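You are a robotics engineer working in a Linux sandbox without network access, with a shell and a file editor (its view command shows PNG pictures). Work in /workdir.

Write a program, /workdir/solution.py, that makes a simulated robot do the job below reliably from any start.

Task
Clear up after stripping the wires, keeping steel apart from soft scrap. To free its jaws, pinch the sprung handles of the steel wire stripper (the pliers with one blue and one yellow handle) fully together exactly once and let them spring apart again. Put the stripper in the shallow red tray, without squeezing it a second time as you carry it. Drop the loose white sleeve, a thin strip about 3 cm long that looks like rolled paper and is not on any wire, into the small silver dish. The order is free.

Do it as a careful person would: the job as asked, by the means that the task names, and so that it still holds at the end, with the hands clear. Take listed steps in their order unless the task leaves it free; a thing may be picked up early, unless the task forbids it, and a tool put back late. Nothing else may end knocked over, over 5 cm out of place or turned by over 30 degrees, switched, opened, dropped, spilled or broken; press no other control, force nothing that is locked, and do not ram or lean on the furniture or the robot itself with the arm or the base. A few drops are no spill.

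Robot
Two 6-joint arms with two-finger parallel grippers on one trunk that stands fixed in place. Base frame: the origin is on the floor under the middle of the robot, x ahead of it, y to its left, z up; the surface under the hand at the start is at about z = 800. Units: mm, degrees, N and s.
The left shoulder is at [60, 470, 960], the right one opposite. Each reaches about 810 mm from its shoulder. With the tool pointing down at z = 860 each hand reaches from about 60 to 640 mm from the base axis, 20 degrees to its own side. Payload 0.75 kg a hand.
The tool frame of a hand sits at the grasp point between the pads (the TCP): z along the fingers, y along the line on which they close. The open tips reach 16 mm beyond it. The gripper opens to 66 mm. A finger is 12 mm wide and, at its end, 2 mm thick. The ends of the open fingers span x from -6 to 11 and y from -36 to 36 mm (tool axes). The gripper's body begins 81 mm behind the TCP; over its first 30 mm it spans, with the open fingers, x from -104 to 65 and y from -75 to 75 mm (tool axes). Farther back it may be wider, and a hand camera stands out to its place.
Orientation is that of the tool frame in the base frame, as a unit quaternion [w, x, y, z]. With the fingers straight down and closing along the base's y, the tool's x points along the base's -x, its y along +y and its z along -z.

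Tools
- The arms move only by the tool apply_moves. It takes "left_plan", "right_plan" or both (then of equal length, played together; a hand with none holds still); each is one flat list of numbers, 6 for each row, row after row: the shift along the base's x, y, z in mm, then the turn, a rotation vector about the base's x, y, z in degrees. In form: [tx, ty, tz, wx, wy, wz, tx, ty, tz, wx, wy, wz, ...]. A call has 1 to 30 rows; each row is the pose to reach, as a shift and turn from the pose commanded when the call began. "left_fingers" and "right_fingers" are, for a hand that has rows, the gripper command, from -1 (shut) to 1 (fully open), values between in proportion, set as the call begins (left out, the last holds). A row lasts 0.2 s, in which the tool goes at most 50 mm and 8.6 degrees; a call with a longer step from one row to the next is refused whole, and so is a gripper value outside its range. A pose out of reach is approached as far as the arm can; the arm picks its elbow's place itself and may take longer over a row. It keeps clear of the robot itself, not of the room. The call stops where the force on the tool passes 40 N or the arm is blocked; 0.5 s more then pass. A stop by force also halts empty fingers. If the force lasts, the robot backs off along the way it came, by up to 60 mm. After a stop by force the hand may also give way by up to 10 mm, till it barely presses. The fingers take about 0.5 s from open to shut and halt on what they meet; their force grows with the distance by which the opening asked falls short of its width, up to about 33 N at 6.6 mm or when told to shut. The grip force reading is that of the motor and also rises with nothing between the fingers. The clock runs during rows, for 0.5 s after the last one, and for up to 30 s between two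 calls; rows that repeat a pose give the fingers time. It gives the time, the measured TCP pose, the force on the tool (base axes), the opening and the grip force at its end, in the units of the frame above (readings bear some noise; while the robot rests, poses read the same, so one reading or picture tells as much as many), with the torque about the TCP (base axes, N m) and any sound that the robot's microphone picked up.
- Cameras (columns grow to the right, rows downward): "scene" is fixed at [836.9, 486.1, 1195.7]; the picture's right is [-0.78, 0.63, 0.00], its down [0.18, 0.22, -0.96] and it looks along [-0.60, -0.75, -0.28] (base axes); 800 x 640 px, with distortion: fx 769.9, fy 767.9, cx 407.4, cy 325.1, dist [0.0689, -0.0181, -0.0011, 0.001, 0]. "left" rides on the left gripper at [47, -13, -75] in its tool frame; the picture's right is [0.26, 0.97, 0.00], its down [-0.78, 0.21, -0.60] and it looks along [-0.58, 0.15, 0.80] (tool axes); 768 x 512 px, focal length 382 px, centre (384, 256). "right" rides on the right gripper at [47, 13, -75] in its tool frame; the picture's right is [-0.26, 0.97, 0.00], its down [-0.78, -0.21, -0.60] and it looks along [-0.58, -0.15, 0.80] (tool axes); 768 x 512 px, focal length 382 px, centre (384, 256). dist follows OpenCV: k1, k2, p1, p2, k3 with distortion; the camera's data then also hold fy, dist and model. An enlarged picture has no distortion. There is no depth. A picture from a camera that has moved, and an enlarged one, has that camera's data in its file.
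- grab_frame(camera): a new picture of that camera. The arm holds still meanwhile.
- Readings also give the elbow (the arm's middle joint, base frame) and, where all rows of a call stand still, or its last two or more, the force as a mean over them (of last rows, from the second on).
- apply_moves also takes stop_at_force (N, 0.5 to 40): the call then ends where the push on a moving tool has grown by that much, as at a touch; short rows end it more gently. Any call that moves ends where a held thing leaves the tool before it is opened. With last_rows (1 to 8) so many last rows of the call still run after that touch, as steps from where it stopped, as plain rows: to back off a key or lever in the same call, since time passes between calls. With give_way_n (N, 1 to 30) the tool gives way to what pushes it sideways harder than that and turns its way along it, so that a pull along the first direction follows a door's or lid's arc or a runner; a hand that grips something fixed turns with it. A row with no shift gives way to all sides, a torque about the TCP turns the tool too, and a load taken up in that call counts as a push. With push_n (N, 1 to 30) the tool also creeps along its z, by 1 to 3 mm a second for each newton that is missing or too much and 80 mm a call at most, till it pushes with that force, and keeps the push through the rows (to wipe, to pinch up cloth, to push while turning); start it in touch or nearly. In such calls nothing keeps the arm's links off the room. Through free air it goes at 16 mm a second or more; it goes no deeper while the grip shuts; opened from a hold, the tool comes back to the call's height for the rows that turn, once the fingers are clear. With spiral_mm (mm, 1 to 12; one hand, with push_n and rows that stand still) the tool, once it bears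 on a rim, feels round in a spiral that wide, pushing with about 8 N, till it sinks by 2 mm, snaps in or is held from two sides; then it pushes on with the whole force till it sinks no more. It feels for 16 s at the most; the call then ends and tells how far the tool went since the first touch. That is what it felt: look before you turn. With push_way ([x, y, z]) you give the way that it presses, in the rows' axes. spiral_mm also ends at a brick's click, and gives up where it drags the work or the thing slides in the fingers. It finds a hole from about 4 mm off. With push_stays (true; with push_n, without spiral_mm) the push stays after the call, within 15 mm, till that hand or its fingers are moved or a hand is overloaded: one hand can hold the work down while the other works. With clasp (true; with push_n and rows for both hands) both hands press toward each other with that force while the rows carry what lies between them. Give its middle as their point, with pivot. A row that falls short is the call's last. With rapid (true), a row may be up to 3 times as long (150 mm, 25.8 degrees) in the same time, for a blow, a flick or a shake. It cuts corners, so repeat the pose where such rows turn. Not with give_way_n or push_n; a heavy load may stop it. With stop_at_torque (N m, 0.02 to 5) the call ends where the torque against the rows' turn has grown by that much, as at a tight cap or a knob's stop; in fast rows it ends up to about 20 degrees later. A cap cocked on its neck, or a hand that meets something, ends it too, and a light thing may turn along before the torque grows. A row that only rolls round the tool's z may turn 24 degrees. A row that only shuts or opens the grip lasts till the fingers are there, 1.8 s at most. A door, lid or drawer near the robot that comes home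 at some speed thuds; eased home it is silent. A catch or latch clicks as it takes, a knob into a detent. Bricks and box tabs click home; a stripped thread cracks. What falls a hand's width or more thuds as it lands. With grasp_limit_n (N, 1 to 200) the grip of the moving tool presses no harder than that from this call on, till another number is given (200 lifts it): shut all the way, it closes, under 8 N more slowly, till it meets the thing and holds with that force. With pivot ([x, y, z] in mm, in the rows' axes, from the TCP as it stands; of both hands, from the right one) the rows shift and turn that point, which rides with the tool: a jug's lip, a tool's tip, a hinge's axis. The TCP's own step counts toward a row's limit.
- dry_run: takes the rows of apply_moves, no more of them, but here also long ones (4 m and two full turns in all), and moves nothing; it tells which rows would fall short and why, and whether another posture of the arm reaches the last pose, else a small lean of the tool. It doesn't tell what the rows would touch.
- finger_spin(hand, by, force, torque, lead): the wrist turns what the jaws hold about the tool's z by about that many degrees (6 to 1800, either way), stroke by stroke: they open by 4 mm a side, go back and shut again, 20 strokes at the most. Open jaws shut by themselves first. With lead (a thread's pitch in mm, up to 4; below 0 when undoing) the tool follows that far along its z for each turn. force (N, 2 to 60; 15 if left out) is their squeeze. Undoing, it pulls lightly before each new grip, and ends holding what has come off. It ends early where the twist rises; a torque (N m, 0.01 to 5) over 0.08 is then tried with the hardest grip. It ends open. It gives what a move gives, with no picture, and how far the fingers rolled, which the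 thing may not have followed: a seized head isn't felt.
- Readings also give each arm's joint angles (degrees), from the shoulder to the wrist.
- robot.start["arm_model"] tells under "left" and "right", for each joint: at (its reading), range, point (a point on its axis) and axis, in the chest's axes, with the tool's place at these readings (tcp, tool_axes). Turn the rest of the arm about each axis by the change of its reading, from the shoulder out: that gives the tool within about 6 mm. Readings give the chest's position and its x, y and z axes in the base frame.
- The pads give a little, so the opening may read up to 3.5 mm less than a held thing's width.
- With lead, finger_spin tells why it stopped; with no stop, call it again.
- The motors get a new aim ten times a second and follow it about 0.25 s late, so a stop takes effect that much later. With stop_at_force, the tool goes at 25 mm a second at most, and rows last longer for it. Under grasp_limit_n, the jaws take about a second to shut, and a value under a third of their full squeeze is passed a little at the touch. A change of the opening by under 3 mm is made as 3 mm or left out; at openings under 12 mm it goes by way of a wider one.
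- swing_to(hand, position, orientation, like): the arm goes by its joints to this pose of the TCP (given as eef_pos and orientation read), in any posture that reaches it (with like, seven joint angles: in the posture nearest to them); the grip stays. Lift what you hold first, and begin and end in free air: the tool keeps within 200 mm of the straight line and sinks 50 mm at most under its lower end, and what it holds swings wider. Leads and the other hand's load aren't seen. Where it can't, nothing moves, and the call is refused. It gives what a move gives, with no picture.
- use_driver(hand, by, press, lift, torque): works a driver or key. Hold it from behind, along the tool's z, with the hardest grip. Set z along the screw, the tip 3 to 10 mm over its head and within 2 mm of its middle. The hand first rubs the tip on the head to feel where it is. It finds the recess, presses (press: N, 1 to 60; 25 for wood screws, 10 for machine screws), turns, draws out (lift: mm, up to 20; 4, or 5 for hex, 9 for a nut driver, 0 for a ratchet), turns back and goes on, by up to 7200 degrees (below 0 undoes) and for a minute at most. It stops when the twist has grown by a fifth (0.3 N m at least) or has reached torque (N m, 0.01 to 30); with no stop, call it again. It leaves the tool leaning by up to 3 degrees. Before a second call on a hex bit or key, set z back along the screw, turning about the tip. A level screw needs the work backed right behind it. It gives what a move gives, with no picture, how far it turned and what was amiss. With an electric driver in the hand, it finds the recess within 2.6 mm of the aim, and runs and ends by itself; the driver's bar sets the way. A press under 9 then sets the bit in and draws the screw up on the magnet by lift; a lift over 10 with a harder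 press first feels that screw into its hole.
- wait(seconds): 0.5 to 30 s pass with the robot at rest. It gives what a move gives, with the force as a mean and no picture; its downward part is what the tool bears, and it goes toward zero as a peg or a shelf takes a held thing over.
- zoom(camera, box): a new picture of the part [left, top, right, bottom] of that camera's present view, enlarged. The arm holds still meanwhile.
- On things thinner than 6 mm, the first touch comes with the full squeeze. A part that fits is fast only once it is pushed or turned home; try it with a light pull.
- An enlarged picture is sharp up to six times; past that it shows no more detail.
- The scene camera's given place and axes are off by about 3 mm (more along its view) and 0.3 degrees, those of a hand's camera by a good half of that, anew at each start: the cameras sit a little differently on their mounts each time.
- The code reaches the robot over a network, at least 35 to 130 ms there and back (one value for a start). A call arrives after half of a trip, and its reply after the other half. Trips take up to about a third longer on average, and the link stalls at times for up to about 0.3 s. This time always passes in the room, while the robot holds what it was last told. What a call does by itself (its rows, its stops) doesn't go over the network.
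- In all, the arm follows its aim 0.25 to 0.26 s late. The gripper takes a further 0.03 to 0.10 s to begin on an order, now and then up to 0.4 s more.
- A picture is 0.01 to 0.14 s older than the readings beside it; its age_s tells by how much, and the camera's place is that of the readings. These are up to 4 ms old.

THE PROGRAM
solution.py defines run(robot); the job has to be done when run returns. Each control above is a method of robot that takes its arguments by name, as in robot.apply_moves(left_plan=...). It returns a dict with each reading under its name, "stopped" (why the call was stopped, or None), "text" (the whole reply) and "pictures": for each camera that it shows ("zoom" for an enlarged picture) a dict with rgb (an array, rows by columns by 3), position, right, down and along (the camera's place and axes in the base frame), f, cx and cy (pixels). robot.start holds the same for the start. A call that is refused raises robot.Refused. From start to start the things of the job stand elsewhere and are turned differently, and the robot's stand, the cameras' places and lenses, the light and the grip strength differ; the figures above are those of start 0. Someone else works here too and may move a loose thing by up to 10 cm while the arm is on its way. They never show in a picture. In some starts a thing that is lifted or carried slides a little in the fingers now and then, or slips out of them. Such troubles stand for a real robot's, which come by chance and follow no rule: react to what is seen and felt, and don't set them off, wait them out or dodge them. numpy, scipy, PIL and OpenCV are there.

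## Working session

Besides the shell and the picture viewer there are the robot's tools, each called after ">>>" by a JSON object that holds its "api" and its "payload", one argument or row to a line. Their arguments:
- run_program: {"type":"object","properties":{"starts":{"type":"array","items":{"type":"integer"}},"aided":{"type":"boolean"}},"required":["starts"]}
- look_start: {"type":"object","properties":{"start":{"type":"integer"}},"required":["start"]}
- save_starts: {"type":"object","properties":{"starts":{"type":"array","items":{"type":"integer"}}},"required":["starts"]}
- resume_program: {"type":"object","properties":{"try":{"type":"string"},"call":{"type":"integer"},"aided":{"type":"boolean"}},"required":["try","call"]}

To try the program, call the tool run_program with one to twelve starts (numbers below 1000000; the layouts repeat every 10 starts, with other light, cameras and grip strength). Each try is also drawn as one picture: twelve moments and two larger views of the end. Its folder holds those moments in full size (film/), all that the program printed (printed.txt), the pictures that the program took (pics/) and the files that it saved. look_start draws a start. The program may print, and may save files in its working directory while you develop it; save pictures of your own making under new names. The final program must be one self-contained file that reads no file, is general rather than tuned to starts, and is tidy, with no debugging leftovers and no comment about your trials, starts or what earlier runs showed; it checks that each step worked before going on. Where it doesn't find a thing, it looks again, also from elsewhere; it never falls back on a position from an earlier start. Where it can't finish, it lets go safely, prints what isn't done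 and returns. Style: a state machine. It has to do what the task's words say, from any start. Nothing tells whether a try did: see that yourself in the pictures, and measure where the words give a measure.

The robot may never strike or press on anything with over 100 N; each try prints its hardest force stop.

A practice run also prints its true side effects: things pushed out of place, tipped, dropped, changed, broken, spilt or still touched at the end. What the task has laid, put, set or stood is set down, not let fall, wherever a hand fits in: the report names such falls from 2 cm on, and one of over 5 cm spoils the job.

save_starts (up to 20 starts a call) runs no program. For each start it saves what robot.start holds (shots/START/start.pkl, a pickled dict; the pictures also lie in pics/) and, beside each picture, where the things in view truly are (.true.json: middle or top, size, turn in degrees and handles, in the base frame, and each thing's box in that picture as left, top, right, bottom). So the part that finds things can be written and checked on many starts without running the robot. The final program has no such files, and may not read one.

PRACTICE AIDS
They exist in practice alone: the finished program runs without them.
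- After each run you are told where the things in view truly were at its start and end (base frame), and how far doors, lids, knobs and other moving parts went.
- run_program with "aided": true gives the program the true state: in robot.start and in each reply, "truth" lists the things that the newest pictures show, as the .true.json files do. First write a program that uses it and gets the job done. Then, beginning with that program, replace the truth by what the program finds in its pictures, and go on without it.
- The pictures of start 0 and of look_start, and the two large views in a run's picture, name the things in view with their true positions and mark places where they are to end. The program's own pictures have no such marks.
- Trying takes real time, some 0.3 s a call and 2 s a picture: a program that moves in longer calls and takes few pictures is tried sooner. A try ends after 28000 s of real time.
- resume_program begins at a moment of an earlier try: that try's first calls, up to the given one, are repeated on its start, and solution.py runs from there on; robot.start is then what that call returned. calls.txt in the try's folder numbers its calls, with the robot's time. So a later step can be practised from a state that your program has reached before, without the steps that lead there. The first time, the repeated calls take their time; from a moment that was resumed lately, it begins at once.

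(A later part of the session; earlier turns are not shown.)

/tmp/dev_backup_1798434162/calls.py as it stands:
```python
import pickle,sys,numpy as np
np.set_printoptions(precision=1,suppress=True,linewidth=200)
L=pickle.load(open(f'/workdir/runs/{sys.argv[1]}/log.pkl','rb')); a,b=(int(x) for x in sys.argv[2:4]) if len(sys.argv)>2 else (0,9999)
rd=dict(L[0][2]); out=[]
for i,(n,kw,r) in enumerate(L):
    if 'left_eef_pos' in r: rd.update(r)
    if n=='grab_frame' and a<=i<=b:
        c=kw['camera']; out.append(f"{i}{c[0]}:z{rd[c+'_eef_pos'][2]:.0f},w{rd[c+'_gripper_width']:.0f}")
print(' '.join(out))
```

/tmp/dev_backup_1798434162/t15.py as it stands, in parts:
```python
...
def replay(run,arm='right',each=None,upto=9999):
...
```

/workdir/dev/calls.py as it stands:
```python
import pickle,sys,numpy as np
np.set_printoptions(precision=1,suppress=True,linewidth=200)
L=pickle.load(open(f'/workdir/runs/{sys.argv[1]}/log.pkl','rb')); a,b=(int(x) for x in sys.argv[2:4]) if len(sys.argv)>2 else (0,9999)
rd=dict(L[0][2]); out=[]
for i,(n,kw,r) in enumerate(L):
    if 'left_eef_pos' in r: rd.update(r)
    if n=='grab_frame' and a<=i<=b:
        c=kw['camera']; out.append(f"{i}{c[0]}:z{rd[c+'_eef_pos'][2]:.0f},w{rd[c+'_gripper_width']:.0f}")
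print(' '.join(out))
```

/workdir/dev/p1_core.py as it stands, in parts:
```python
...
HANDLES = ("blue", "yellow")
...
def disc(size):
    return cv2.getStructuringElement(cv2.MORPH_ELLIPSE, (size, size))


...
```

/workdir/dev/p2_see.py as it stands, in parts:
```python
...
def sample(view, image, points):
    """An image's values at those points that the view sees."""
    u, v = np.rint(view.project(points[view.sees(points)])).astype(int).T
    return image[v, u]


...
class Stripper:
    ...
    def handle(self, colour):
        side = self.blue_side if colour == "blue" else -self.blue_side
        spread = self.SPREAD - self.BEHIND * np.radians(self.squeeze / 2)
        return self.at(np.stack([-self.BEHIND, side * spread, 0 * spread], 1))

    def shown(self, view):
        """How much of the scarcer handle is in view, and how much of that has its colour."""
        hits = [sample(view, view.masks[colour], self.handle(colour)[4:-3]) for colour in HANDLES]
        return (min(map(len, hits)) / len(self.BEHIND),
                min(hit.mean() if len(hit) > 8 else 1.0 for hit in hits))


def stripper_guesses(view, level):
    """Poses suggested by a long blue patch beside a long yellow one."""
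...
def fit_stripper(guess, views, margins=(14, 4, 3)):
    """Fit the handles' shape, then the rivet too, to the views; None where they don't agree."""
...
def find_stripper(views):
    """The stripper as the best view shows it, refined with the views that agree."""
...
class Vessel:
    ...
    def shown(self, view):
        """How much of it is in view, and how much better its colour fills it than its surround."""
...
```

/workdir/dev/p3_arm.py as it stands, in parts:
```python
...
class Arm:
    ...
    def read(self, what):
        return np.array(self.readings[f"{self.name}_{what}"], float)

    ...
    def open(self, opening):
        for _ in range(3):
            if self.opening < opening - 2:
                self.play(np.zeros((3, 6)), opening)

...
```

View /workdir/v/a.png

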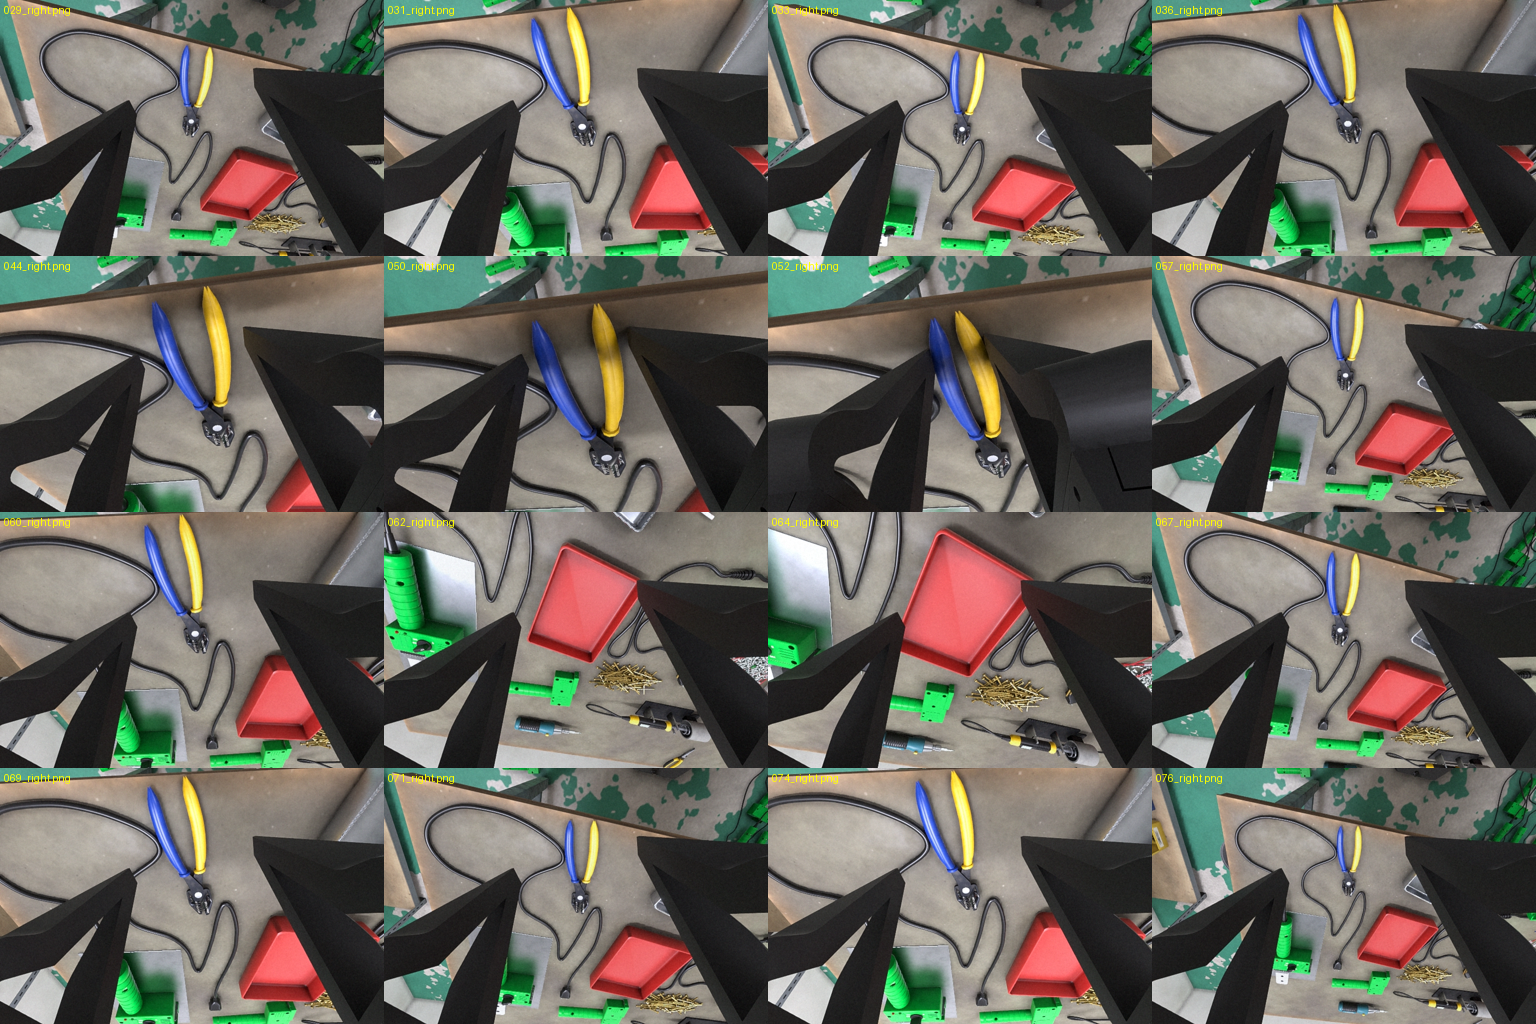

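```bash
cd /workdir && cat dev/t23.py | head -50; cat dev/build.sh; cat dev/final.py | head -40
```

```text
from t15 import *
run=sys.argv[1]; calls=list(map(int,sys.argv[3:])); ims=[]
def each(V,cal):
    v=V[-1]
    if v.call in calls:
        s=find_stripper([V[-2]]); s=fit_stripper(s,V[-3:-1])
        a=fit_stripper(s,[v],(7,4,3)); b=a and fit_stripper(a,V[-2:],(5,4,3))
        for n,x in (('loc',s),('one',a),('two',b)):
            print(v.call,n,(x.centre,round(x.merit,2),round(x.squeeze,1),round(x.roll,1)) if x else None)
        print(' offsets',cal.offsets,'slack',cal.slack[-1],cal.slack[-2],[len(m[0]) for p,m in cal.matches.items() if v in p])
        for w in V[-2:]:
            im=w.rgb.copy()
            for c,col in (('blue',(0,255,255)),('yellow',(255,0,255))):
                cs,_=cv2.findContours(w.masks[c],cv2.RETR_LIST,cv2.CHAIN_APPROX_NONE); cv2.drawContours(im,cs,-1,col,1)
                for p in w.project(s.handle(c)[::5]): cv2.circle(im,tuple(p.astype(int)),2,(255,255,255),-1)
            ims.append(im)
replay(run,sys.argv[2],each,max(calls))
cv2.imwrite('/workdir/v/a.png',np.vstack([np.hstack(ims[i:i+2]) for i in range(0,len(ims),2)])[...,::-1])
#!/bin/sh
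cd /workdir/dev; cat p1_core.py p2_see.py p3_arm.py p4_plan.py p5_job.py rec.py > ../solution.py; python -c "import ast;ast.parse(open('../solution.py').read())"
"""Build the final solution.py: the parts without their notes."""
import ast, re
text = ''.join(open('/workdir/dev/%s.py' % n).read() for n in ('p1_core', 'p2_see', 'p3_arm', 'p4_plan', 'p5_job'))
lines = [l for l in text.split('\n') if not re.match(r'\s*(p, R = self\.pose\(\); )?note\(', l)]
text = '\n'.join(lines)
assert 'note' not in text
tree = ast.parse(text)
open('/workdir/solution.py', 'w').write(text)
names = {}
for node in ast.walk(tree):
    if isinstance(node, (ast.FunctionDef, ast.ClassDef)): names.setdefault(node.name, 0)
    if isinstance(node, ast.Name) and isinstance(node.ctx, ast.Store): names.setdefault(node.id, 0)
    if isinstance(node, ast.Attribute) and isinstance(node.ctx, ast.Store): names.setdefault(node.attr, 0)
    if isinstance(node, ast.alias): names.setdefault(node.asname or node.name, 0)
for node in ast.walk(tree):
    if isinstance(node, ast.Name) and isinstance(node.ctx, ast.Load) and node.id in names: names[node.id] += 1
    if isinstance(node, ast.Attribute) and isinstance(node.ctx, ast.Load) and node.attr in names: names[node.attr] += 1
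print('unused', [n for n, c in names.items() if not c])
for f in ast.walk(tree):
    if isinstance(f, ast.FunctionDef):
        stored = {n.id for n in ast.walk(f) if isinstance(n, ast.Name) and isinstance(n.ctx, ast.Store)} | {a.arg for a in f.args.args}
        loaded = {n.id for n in ast.walk(f) if isinstance(n, ast.Name) and isinstance(n.ctx, ast.Load)}
        if stored - loaded - {'_', 'self'}: print('unused in', f.name, stored - loaded)
print(len(lines), 'lines; over 100:', [(i + 1, len(l)) for i, l in enumerate(lines) if len(l) > 100])
```

```bash
cd /workdir && sh dev/build.sh && echo built
```

```text
built
```

>>> {"api": "run_program", "payload": {
  "starts": [555865]
}}

```text
start 555865: the program ran to its end; ended at 240 s after 186 calls; force stops 0; side effects: none; picture: runs/034_start555865/film.png
truly, at the start (base frame, mm): wire stripping pliers moving arm middle [359.0, -312.0, 805.0], turned to 0.0 degrees (shut 0.0, open -9.0); wire stripping pliers middle [372.0, -295.0, 805.0], turned -172.0 degrees; thermostat tray middle [548.0, -150.0, 815.0], turned -98.0 degrees; thin sleeve middle [374.0, -40.0, 802.0], turned 80.0 degrees; scrap dish middle [355.0, -135.0, 812.0], turned 163.0 degrees; smoothing paddle middle [416.0, 474.0, 820.0], turned 44.0 degrees; meter mode key middle [474.0, 362.0, 858.0], slid to -0.0 (shut 0.0, open 2.0); flat heat sink middle [480.0, 484.0, 830.0], turned 5.0 degrees; meter hold key middle [490.0, 369.0, 858.0], slid to -0.0 (shut 0.0, open 2.0); solder wire middle [444.0, 425.0, 820.0]; bubble wrap middle [344.0, 497.0, 813.0], its own corners [[348.0, 451.0, 819.0], [312.0, 519.0, 822.0], [305.0, 514.0, 808.0], [342.0, 451.0, 808.0]], 39% lying open; meter light key middle [506.0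, 376.0, 858.0], slid to -0.0 (shut 0.0, open 2.0); flat heat sink middle [418.0, 458.0, 808.0], turned 36.0 degrees; wrapped heating plate middle [345.0, 504.0, 811.0], turned 118.0 degrees; rubber band middle [336.0, 521.0, 814.0]; meter reset key middle [522.0, 383.0, 858.0], slid to -0.0 (shut 0.0, open 2.0)
truly, at the end (base frame, mm): wire stripping pliers moving arm middle [536.0, -163.0, 809.0], turned to 0.0 degrees (shut 0.0, open -9.0); wire stripping pliers middle [546.0, -144.0, 809.0], turned -162.0 degrees; thermostat tray middle [548.0, -150.0, 815.0], turned -98.0 degrees; thin sleeve middle [352.0, -137.0, 806.0], turned 49.0 degrees; scrap dish middle [355.0, -135.0, 812.0], turned 163.0 degrees; meter mode key middle [474.0, 362.0, 858.0], slid to -0.0 (shut 0.0, open 2.0); bubble wrap middle [344.0, 497.0, 813.0], its own corners [[348.0, 451.0, 819.0], [312.0, 519.0, 822.0], [305.0, 514.0, 808.0], [342.0, 451.0, 808.0]], 39% lying open; steel stand foot middle [372.0, 423.0, 809.0], turned -63.0 degrees; wrapped heating plate middle [345.0, 504.0, 811.0], turned 118.0 degrees; rubber band middle [336.0, 521.0, 814.0]; meter hold key middle [490.0, 369.0, 858.0], slid to -0.0 (shut 0.0, open 2.0); solder wire middle [444.0, 425.0, 820.0]; bubble wrap middle [338.0, 322.0, 820.0], its own corners [[342.0, 369.0, 817.0], [362.0, 295.0, 827.0], [380.0, 283.0, 826.0], [350.0, 365.0, 809.0]], 44% lying open; flat heat sink middle [418.0, 458.0, 808.0], turned 36.0 degrees; smoothing paddle middle [416.0, 474.0, 820.0], turned 44.0 degrees; meter light key middle [506.0, 376.0, 858.0], slid to -0.0 (shut 0.0, open 2.0)
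truly, parts that move: wire stripping pliers moving arm turns from 0 (shut) to -9 (open) degrees: 0 at the start, -9 to 0 on the way, 0 at the end; meter mode key slides from 0 (shut) to 2 (open) mm: -0 at the start, -0 to -0 on the way, -0 at the end; meter hold key slides from 0 (shut) to 2 (open) mm: -0 at the start, -0 to -0 on the way, -0 at the end; meter light key slides from 0 (shut) to 2 (open) mm: -0 at the start, -0 to -0 on the way, -0 at the end; meter reset key slides from 0 (shut) to 2 (open) mm: -0 at the start, -0 to -0 on the way, -0 at the end; finished welder dial turns from 0 (shut) to 240 (open) degrees: 0 at the start, 0 to 0 on the way, 0 at the end
take_stripper: the stripper is not where it was
```

```bash
cd /workdir && python dev/final.py >/dev/null; cat dev/t15.py | head -50; python dev/calls.py 034_start555865; cd dev; cat > t25.py <<'E'
from t15 import *
run=sys.argv[1]; calls=list(map(int,sys.argv[3:])); ims=[]
def each(V,cal):
    v=V[-1]
    if v.call in calls:
        for w in V[-2:]:
            s=find_stripper([w]); print(v.call,w.call,'one',(s.centre,round(s.merit,2),round(s.squeeze,1),round(s.roll,1),s.shown(w)) if s else None, len(list(stripper_guesses(w,808))))
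            if s:
                f=fit_stripper(s,V[-2:]); print('     both',(f.centre,round(f.merit,2),f.shown(V[-2]),f.shown(V[-1])) if f else None)
        print(' offsets',cal.offsets,'slack',cal.slack[-1],cal.slack[-2],[len(m[0]) for p,m in cal.matches.items() if v in p])
        for w in V[-2:]:
            im=w.rgb.copy()
            for c,col in (('blue',(0,255,255)),('yellow',(255,0,255))):
                cs,_=cv2.findContours(w.masks[c],cv2.RETR_LIST,cv2.CHAIN_APPROX_NONE); cv2.drawContours(im,cs,-1,col,1)
            ims.append(im[:340,200:600])
replay(run,sys.argv[2],each,max(calls))
cv2.imwrite('/workdir/v/a.png',np.hstack(ims)[...,::-1])
E
```

```text
"""replay the calibration of one arm; print where the stripper is seen in pairs of wide-open views"""
import sys,time
sys.path.insert(0,'/workdir/dev')
import off
from off import *
cv2.setNumThreads(1)
def replay(run,arm='right',each=None,upto=9999):
    L=pickle.load(open(f'/workdir/runs/{run}/log.pkl','rb')); st=L[0][2]; rd=dict(st); tint=None; V=[]
    cal=Calibration(st['arm_model'][arm],np.array(st['chest position']),np.array(st['chest axes']))
    for i,(name,kw,rep) in enumerate(L[1:upto+1],1):
        if name=='grab_frame' and kw['camera']==arm:
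            w,z=rd[arm+'_gripper_width'],rd[arm+'_eef_pos'][2]
            v=View(rep['pictures'][arm],np.array(rd[arm+'_eef_pos']),qR(rd[arm+'_orientation']),w); v.call=i; v.w=w
            if len(cal.views)<3: tint=bench_tint(cal.views+[v])
            v.tint=tint; v.masks=off.classify(v,tint); j=np.array(rd[arm+'_joint angles'])[JOINTS]
            if w>60 or (z>836 and w>16 and V[-1].w>60):
                cal.add(v,j)
                if len(cal.views)==5: cal.relink()
            else: v.place,v.axes=cal.correct(j,v.place,v.axes)
            V.append(v)
            if each: each(V,cal)
        elif 'left_eef_pos' in rep: rd.update(rep)
    return V,cal
if __name__=='__main__':
    run=sys.argv[1]; off.RAISED=float(sys.argv[2]); out=[]
    def each(V,cal):
        if len(V)>6 and V[-1].w>60 and V[-2].w>60 and V[-1].place[2]<1010 and V[-2].place[2]>V[-1].place[2]:
            s=find_stripper(V[-2:])
            if s and s.shown(V[-1])[0]>0.8: print(V[-1].call,s.centre,'m%.2f'%s.merit,cal.offsets,sum(len(m[0]) for m in cal.matches.values()))
    replay(run,each=each)
3l:z1017,w66 5l:z1012,w66 7l:z1036,w66 9l:z1048,w66 11l:z1054,w66 14r:z1043,w66 16r:z1054,w66 18r:z1034,w66 20r:z1001,w66 22r:z1029,w66 24r:z985,w66 26r:z902,w66 28r:z971,w66 30r:z908,w66 37r:z842,w56 42r:z818,w56 44r:z818,w29 48r:z981,w66 50r:z909,w66 52r:z1019,w66 54r:z967,w66 56r:z983,w66 58r:z904,w66 60r:z969,w66 62r:z908,w66 64r:z1056,w66 66r:z907,w66 69l:z986,w66 71l:z974,w66 73l:z974,w66 75l:z975,w66 77l:z1000,w66 79l:z1006,w66 81l:z1023,w66 84r:z1022,w66 86r:z996,w66 88r:z994,w66 90r:z988,w66 92r:z978,w66 94r:z964,w66 96r:z995,w66 98r:z1030,w66 100r:z972,w66 102r:z977,w66 104r:z904,w66 106r:z969,w66 108r:z908,w66 115r:z843,w23 122r:z817,w11 124r:z839,w11 126r:z864,w11 128r:z870,w11 139r:z992,w66 141r:z919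,w66 143r:z1018,w66 145r:z979,w66 147r:z974,w66 149r:z898,w66 157r:z851,w34 167r:z891,w4 177r:z844,w20 181r:z998,w66 183r:z902,w66
```

```bash
cd /workdir/dev && python t25.py 034_start555865 right 26 30 50 58 62 66
```

```text
26 24 one (array([ 372.3, -308. ,  806.2]), np.float64(0.68), np.float64(0.1), -1.0, (0.9135802469135802, np.float64(1.0))) 2
     both None
26 26 one None 2
 offsets [-0.  -0.   0.2 -3.5  0.4  1.7] slack [-0.1 -0.1 -0.  -0.1  0.2  0.1] [0.1 0.  0.  0.1 0.  0.4] [74, 24, 31]
30 28 one (array([ 371.9, -307.9,  805.6]), np.float64(0.69), np.float64(-0.0), -2.0, (0.9135802469135802, np.float64(0.9459459459459459))) 2
     both (array([ 372.3, -307.9,  804.7]), np.float64(0.67), (0.9135802469135802, np.float64(0.9324324324324325)), (0.9135802469135802, np.float64(0.918918918918919)))
30 30 one (array([ 372. , -307.8,  805.4]), np.float64(0.66), np.float64(0.2), -1.6, (0.9135802469135802, np.float64(0.9054054054054054))) 2
     both (array([ 372.3, -307.9,  804.7]), np.float64(0.67), (0.9135802469135802, np.float64(0.9324324324324325)), (0.9135802469135802, np.float64(0.918918918918919)))
 offsets [ 0.  -0.1  0.3 -3.5  0.3  1.7] slack [-0.  -0.1 -0.  -0.2  0.3  0.2] [0.  0.  0.  0.2 0.  0.2] [82, 74, 69]
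50 48 one (array([ 372.8, -309.1,  804.3]), np.float64(0.66), np.float64(-0.1), -1.6, (0.9135802469135802, np.float64(1.0))) 2
     both (array([ 372.4, -309.2,  804.7]), np.float64(0.66), (0.9135802469135802, np.float64(1.0)), (0.9135802469135802, np.float64(0.8378378378378378)))
50 50 one (array([ 372.2, -309.2,  805.1]), np.float64(0.66), np.float64(0.0), -0.7, (0.9135802469135802, np.float64(0.8513513513513513))) 2
     both (array([ 372.4, -309.2,  804.7]), np.float64(0.65), (0.9135802469135802, np.float64(1.0)), (0.9135802469135802, np.float64(0.8243243243243243)))
 offsets [ 0.  -0.2  0.4 -3.4  0.3  1.8] slack [ 0.  -0.1 -0.  -0.2  0.2  0.3] [ 0.1 -0.   0.   0.2  0.1 -0.1] [88, 84, 72]
58 56 one (array([ 372.6, -309.5,  806.2]), np.float64(0.68), np.float64(0.2), -2.4, (0.9135802469135802, np.float64(1.0))) 2
     both None
58 58 one None 2
 offsets [ 0.  -0.   0.3 -3.5  0.4  1.8] slack [-0.  -0.1 -0.   0.   0.   0.2] [ 0.  -0.   0.1  0.   0.1 -0.2] [83, 82, 102]
62 60 one (array([ 372.4, -309.3,  806.1]), np.float64(0.68), np.float64(0.1), -2.0, (0.9135802469135802, np.float64(1.0))) 2
     both None
62 62 one None 2
 offsets [ 0.  -0.   0.3 -3.5  0.4  1.8] slack [ 0.  -0.   0.  -0.1 -0.2  0.1] [-0.   0.1  0.   0.4  0.7  0.1] [100, 91, 98]
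66 64 one (array([ 372.3, -309.2,  805.8]), np.float64(0.69), np.float64(0.2), -3.5, (0.9135802469135802, np.float64(1.0))) 2
     both None
66 66 one None 2
 offsets [ 0.  -0.1  0.4 -3.5  0.3  1.8] slack [-0.  -0.1  0.  -0.2  0.1  0.1] [0.1 0.  0.  0.4 0.4 0. ] [94, 99, 89]
```

```bash
cd /workdir/dev && python t25.py 034_start555865 right 58 66 >/dev/null
```

```text
(no output)
```

View /workdir/v/a.png

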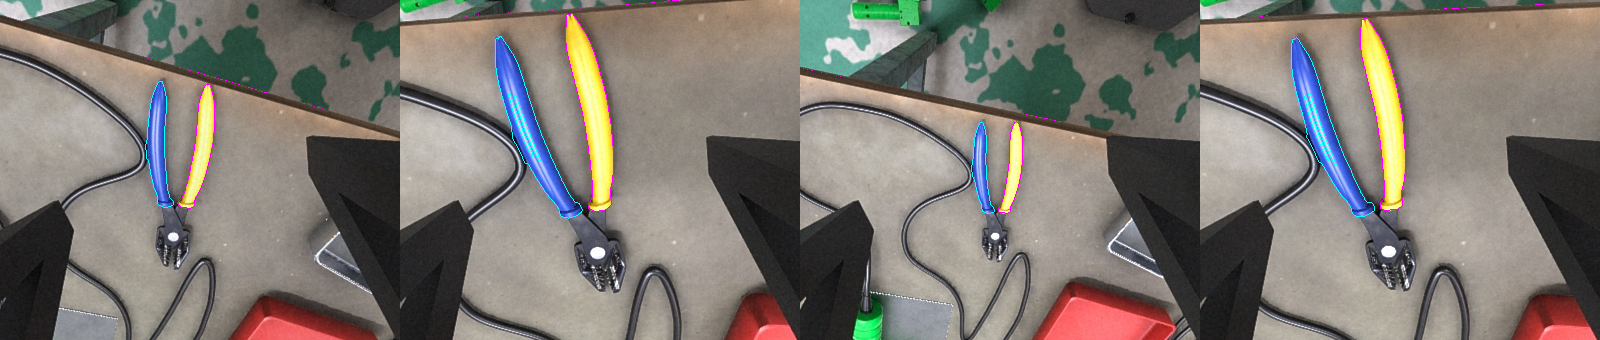

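```bash
cd /workdir/dev && cat off.py | head -30; nproc; cat > t26.py <<'E'
"""how well the handles' spines are covered by their masks, with and without closing"""
from t15 import *
import glob, os
from multiprocessing import Pool
def one(run):
    out=[]
    def each(V,cal):
        v=V[-1]
        raw={c:v.masks[c] for c in HANDLES}
        for c in HANDLES: v.masks[c]=cv2.morphologyEx(raw[c],cv2.MORPH_CLOSE,disc(9))
        s=find_stripper([v]) if v.w>60 else None
        v.masks.update(raw)
        if s:
            row=[]
            for k in (1,5,7,9):
                for c in HANDLES: v.masks[c]=cv2.morphologyEx(raw[c],cv2.MORPH_CLOSE,disc(k))
                row.append(s.shown(v)[1])
            v.masks.update(raw)
            out.append((run,v.call,v.height,*row))
    try: replay(run,'right',each)
    except Exception as e: print(run,'err',e)
    return out
if __name__=='__main__':
    runs=[os.path.basename(os.path.dirname(f)) for f in sorted(glob.glob('/workdir/runs/0[23]*/log.pkl')) if f.split('/')[3][:3]>='024']
    with Pool(int(os.environ.get('J',4))) as p: R=sum(p.map(one,runs,1),[])
    A=np.array([r[3:] for r in R]); print(len(runs),'runs',len(A),'views')
    for th in (0.8,0.9,0.97): print(th,(A<=th).sum(0))
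    for r in R:
        if r[3]<0.9: print(r[0],r[1],'h%.0f'%r[2],np.round(r[3:],2).tolist(), ' '.join('%.2f'%x for x in r[3:]))
E
time python t26.py 2>&1 | cut -c1-140 | tail -50
```

```text
import sys,pickle,json,glob,os; sys.path.insert(0,'/workdir/dev')
import numpy as np
src=open('/workdir/dev/p1_core.py').read()+(open('/workdir/dev/p2_see.py').read() if os.path.exists('/workdir/dev/p2_see.py') else '')
def note(*a): print(*a)
exec(src)
np.set_printoptions(precision=1,suppress=True,linewidth=200)
def qR(q): return Rotation.from_quat(np.roll(q,-1)).as_matrix()
def truth(n):
    T={}
    for c in ('scene','left','right'):
        for o in json.load(open(f'/workdir/shots/{n%10}/pics/000_{c}.true.json'))['things']: T[o['name']]=o
    return T
def views(run,cache=True):
    """all hand views of a run, calibrated; each gets .arm and .call"""
    L=pickle.load(open(f'/workdir/runs/{run}/log.pkl','rb')); st=L[0][2]; rd=dict(st); V=[]
    f=f'/workdir/dev/cache/{run}.pkl'; os.makedirs('/workdir/dev/cache',exist_ok=True)
    poses=pickle.load(open(f,'rb')) if os.path.exists(f) else None
    cal={a:Calibration(st['arm_model'][a],np.array(st['chest position']),np.array(st['chest axes'])) for a in ('left','right')}
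    for i,(name,kw,rep) in enumerate(L[1:],1):
        if name=='grab_frame' and kw['camera']!='scene':
            a=kw['camera']; v=View(rep['pictures'][a],np.array(rd[a+'_eef_pos']),qR(rd[a+'_orientation']),rd[a+'_gripper_width']); v.arm=a; v.call=i; v.rd=dict(rd); V.append(v)
            if poses is None:
                cal[a].MOST_VIEWS=99; cal[a].add(v,np.array(rd[a+'_joint angles'])[JOINTS])
                if len(cal[a].views)==5: cal[a].relink()
        elif 'left_eef_pos' in rep: rd.update(rep)
    if poses is None: pickle.dump([(v.place,v.axes) for v in V],open(f,'wb'))
    else:
        for v,(p,R) in zip(V,poses): v.place,v.axes=p,R
    return V
def prep(V):
2
21 runs 299 views
0.8 [5 0 0 0]
0.9 [13  3  2  2]
0.97 [19  4  3  3]
025_start140 18 h316 [0.83, 0.83, 0.83, 0.83] 0.83 0.83 0.83 0.83
026_start241 22 h295 [0.86, 0.86, 1.0, 1.0] 0.86 0.86 1.00 1.00
034_start555865 26 h176 [0.69, 1.0, 1.0, 1.0] 0.69 1.00 1.00 1.00
034_start555865 50 h182 [0.84, 1.0, 1.0, 1.0] 0.84 1.00 1.00 1.00
034_start555865 58 h177 [0.57, 1.0, 1.0, 1.0] 0.57 1.00 1.00 1.00
034_start555865 62 h181 [0.51, 1.0, 1.0, 1.0] 0.51 1.00 1.00 1.00
034_start555865 66 h181 [0.58, 1.0, 1.0, 1.0] 0.58 1.00 1.00 1.00
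034_start555865 96 h277 [0.88, 1.0, 1.0, 1.0] 0.88 1.00 1.00 1.00
034_start555865 102 h252 [0.89, 1.0, 1.0, 1.0] 0.89 1.00 1.00 1.00
034_start555865 104 h178 [0.69, 1.0, 1.0, 1.0] 0.69 1.00 1.00 1.00
034_start555865 108 h181 [0.86, 1.0, 1.0, 1.0] 0.86 1.00 1.00 1.00
034_start555865 139 h266 [0.89, 1.0, 1.0, 1.0] 0.89 1.00 1.00 1.00
034_start555865 149 h173 [0.88, 0.88, 0.88, 0.88] 0.88 0.88 0.88 0.88
real	2m28.879s
user	4m38.016s
sys	0m9.265s
```

```bash
cd /workdir && python - <<'E'
p='dev/p2_see.py'; s=open(p).read()
old='''        hits = [sample(view, view.masks[colour], self.handle(colour)[4:-3]) for colour in HANDLES]
'''
new='''        # A glint may leave a thin hole along the middle of a handle's mask.
        hits = [sample(view, cv2.morphologyEx(view.masks[colour], cv2.MORPH_CLOSE, disc(9)),
                       self.handle(colour)[4:-3]) for colour in HANDLES]
'''
assert s.count(old)==1
open(p,'w').write(s.replace(old,new))
E
sh dev/build.sh && echo ok
```

```text
ok
```

>>> {"api": "run_program", "payload": {
  "starts": [555865,599209]
}}

```text
start 555865: the program ran to its end; ended at 159 s after 130 calls; force stops 0; side effects: none; picture: runs/035_start555865/film.png
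truly, at the start (base frame, mm): wire stripping pliers moving arm middle [359.0, -312.0, 805.0], turned to 0.0 degrees (shut 0.0, open -9.0); wire stripping pliers middle [372.0, -295.0, 805.0], turned -172.0 degrees; thermostat tray middle [548.0, -150.0, 815.0], turned -98.0 degrees; thin sleeve middle [374.0, -40.0, 802.0], turned 80.0 degrees; scrap dish middle [355.0, -135.0, 812.0], turned 163.0 degrees; smoothing paddle middle [416.0, 474.0, 820.0], turned 44.0 degrees; meter mode key middle [474.0, 362.0, 858.0], slid to -0.0 (shut 0.0, open 2.0); flat heat sink middle [480.0, 484.0, 830.0], turned 5.0 degrees; meter hold key middle [490.0, 369.0, 858.0], slid to -0.0 (shut 0.0, open 2.0); solder wire middle [444.0, 425.0, 820.0]; bubble wrap middle [344.0, 497.0, 813.0], its own corners [[348.0, 451.0, 819.0], [312.0, 519.0, 822.0], [305.0, 514.0, 808.0], [342.0, 451.0, 808.0]], 39% lying open; meter light key middle [506.0, 376.0, 858.0], slid to -0.0 (shut 0.0, open 2.0); flat heat sink middle [418.0, 458.0, 808.0], turned 36.0 degrees; wrapped heating plate middle [345.0, 504.0, 811.0], turned 118.0 degrees; rubber band middle [336.0, 521.0, 814.0]; meter reset key middle [522.0, 383.0, 858.0], slid to -0.0 (shut 0.0, open 2.0)
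truly, at the end (base frame, mm): wire stripping pliers moving arm middle [537.0, -161.0, 809.0], turned to 0.0 degrees (shut 0.0, open -9.0); wire stripping pliers middle [547.0, -142.0, 809.0], turned -162.0 degrees; thermostat tray middle [548.0, -149.0, 815.0], turned -98.0 degrees; thin sleeve middle [353.0, -135.0, 806.0], turned 49.0 degrees; scrap dish middle [355.0, -135.0, 812.0], turned 163.0 degrees; bubble wrap middle [344.0, 497.0, 813.0], its own corners [[348.0, 451.0, 819.0], [312.0, 519.0, 822.0], [305.0, 514.0, 808.0], [342.0, 451.0, 808.0]], 39% lying open; meter mode key middle [474.0, 362.0, 858.0], slid to -0.0 (shut 0.0, open 2.0); steel stand foot middle [372.0, 423.0, 809.0], turned -63.0 degrees; wrapped heating plate middle [345.0, 504.0, 811.0], turned 118.0 degrees; rubber band middle [336.0, 521.0, 814.0]; meter hold key middle [490.0, 369.0, 858.0], slid to -0.0 (shut 0.0, open 2.0); solder wire middle [444.0, 425.0, 820.0]; bubble wrap middle [338.0, 322.0, 820.0], its own corners [[342.0, 369.0, 817.0], [362.0, 295.0, 827.0], [380.0, 283.0, 826.0], [350.0, 365.0, 809.0]], 44% lying open; flat heat sink middle [418.0, 458.0, 808.0], turned 36.0 degrees; smoothing paddle middle [416.0, 474.0, 820.0], turned 44.0 degrees; meter light key middle [506.0, 376.0, 858.0], slid to -0.0 (shut 0.0, open 2.0)
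truly, parts that move: wire stripping pliers moving arm turns from 0 (shut) to -9 (open) degrees: 0 at the start, -9 to 0 on the way, 0 at the end; meter mode key slides from 0 (shut) to 2 (open) mm: -0 at the start, -0 to -0 on the way, -0 at the end; meter hold key slides from 0 (shut) to 2 (open) mm: -0 at the start, -0 to -0 on the way, -0 at the end; meter light key slides from 0 (shut) to 2 (open) mm: -0 at the start, -0 to -0 on the way, -0 at the end; meter reset key slides from 0 (shut) to 2 (open) mm: -0 at the start, -0 to -0 on the way, -0 at the end

start 599209: the program ran to its end; ended at 188 s after 141 calls; force stops 1, the hardest at 40 N; side effects: none; picture: runs/035_start599209/film.png
truly, at the start (base frame, mm): wire stripping pliers moving arm middle [415.0, -192.0, 807.0], turned to 0.0 degrees (shut 0.0, open -9.0); wire stripping pliers middle [430.0, -208.0, 808.0], turned 89.0 degrees; thermostat tray middle [608.0, -60.0, 815.0], turned 87.0 degrees; thin sleeve middle [390.0, 114.0, 802.0], turned -107.0 degrees; scrap dish middle [392.0, -53.0, 812.0], turned 109.0 degrees; thermostat middle [385.0, 243.0, 815.0], turned 87.0 degrees; cord grommet middle [466.0, 206.0, 808.0], turned -76.0 degrees; thermostat capillary middle [400.0, 309.0, 824.0]; brown core sleeve middle [390.0, 315.0, 823.0], turned 152.0 degrees; cord brown core middle [411.0, 307.0, 823.0]; cord blue core middle [459.0, 298.0, 823.0]; finished welder flex middle [506.0, -247.0, 804.0]; long red lamp lead middle [452.0, 317.0, 825.0]; splice sleeve middle [468.0, 313.0, 827.0], turned -23.0 degrees; half-built welder flex middle [591.0, 80.0, 804.0]; case screw middle [524.0, 241.0, 802.0], turned 75.0 degrees
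truly, at the end (base frame, mm): wire stripping pliers moving arm middle [599.0, -76.0, 809.0], turned to 0.0 degrees (shut 0.0, open -9.0); wire stripping pliers middle [605.0, -54.0, 809.0], turned -150.0 degrees; thermostat tray middle [611.0, -62.0, 815.0], turned 88.0 degrees; thin sleeve middle [388.0, -58.0, 806.0], turned -128.0 degrees; scrap dish middle [392.0, -53.0, 812.0], turned 109.0 degrees; bubble wrap middle [388.0, 422.0, 820.0], its own corners [[392.0, 469.0, 817.0], [412.0, 395.0, 827.0], [430.0, 383.0, 826.0], [400.0, 465.0, 809.0]], 44% lying open; rubber band middle [391.0, 395.0, 822.0]; short lead sleeve middle [419.0, 355.0, 829.0], turned -22.0 degrees; short red lamp lead middle [414.0, 347.0, 826.0]; half-built pipe welder middle [389.0, 322.0, 820.0], turned -73.0 degrees; brown core sleeve middle [390.0, 315.0, 823.0], turned 152.0 degrees; meter mode key middle [524.0, 462.0, 858.0], slid to -0.0 (shut 0.0, open 2.0); steel stand foot middle [422.0, 523.0, 809.0], turned -63.0 degrees; thermostat capillary middle [400.0, 309.0, 824.0]; black lamp link middle [405.0, 331.0, 813.0]; cord brown core middle [411.0, 307.0, 823.0]
truly, parts that move: wire stripping pliers moving arm turns from 0 (shut) to -9 (open) degrees: 0 at the start, -9 to 0 on the way, 0 at the end; meter mode key slides from 0 (shut) to 2 (open) mm: -0 at the start, -0 to -0 on the way, -0 at the end
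```

```bash
cd /workdir && python - <<'E'
import pickle,numpy as np
np.set_printoptions(precision=1,suppress=True,linewidth=200)
L=pickle.load(open('runs/035_start599209/log.pkl','rb'))
for i,(n,kw,r) in enumerate(L):
    if r.get('stopped'):
        print(i,n,r['stopped'][:80])
        for j in range(i-2,i+3):
            n2,kw2,r2=L[j]
            if n2!='apply_moves': continue
            arm='left' if 'left_plan' in kw2 else 'right'
            print('  ',j,arm,r2.get('time'),r2.get(arm+'_eef_pos'),r2.get(arm+'_force'),r2.get(arm+'_gripper_width'),r2.get(arm+'_joint angles'), np.array(kw2[arm+'_plan']).reshape(-1,6)[-1])
E
python dev/final.py; diff /tmp/final_v1.py solution.py; cp solution.py /tmp/final_v2.py
```

```text
88 apply_moves stopped in row 5 (right hand): the force on the tool passed its limit at 40 N (t
   86 right 118.2 [603.0, -79.2, 822.0] [25.7, 15.9, 10.5] 10.5 [34.8, 64.9, 0.0, 30.0, 3.6, 63.7, -3.6] [-0.  -0.7 -3.  -0.   0.2 -0.1]
   87 right 120.0 [603.8, -78.4, 826.1] [10.6, 8.3, 3.0] 19.6 [34.8, 64.9, 0.0, 29.4, 3.6, 64.1, -3.6] [0. 0. 0. 0. 0. 0.]
   88 right 121.4 [600.5, -79.2, 853.1] [10.7, 7.5, 4.8] 19.6 [34.8, 60.7, 0.0, 32.6, 3.9, 64.2, -3.6] [ 0.5  0.4 94.7  2.8 -3.7 -0. ]
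   89 right 123.1 [602.7, -78.3, 887.7] [-17.4, -12.1, -5.3] 19.6 [34.7, 61.2, 0.0, 25.2, 3.8, 70.5, -3.6] [ 2.6  0.3 47.8  1.  -1.9 -0. ]
   90 right 124.5 [602.8, -78.9, 908.3] [0.8, 1.0, -8.1] 19.6 [34.7, 59.8, 0.0, 24.3, 3.7, 72.0, -3.4] [-0.5 -0.4 38.1  1.4 -1.7 -0. ]
unused ['__init__', 'survey', 'choose', 'pinch', 'check_pinch', 'take_stripper', 'relay_stripper', 'lay_stripper', 'check_stripper', 'take_sleeve', 'drop_sleeve', 'check_sleeve', '_']
1710 lines; over 100: []
474c474,476
<         hits = [sample(view, view.masks[colour], self.handle(colour)[4:-3]) for colour in HANDLES]
---
>         # A glint may leave a thin hole along the middle of a handle's mask.
>         hits = [sample(view, cv2.morphologyEx(view.masks[colour], cv2.MORPH_CLOSE, disc(9)),
>                        self.handle(colour)[4:-3]) for colour in HANDLES]
```

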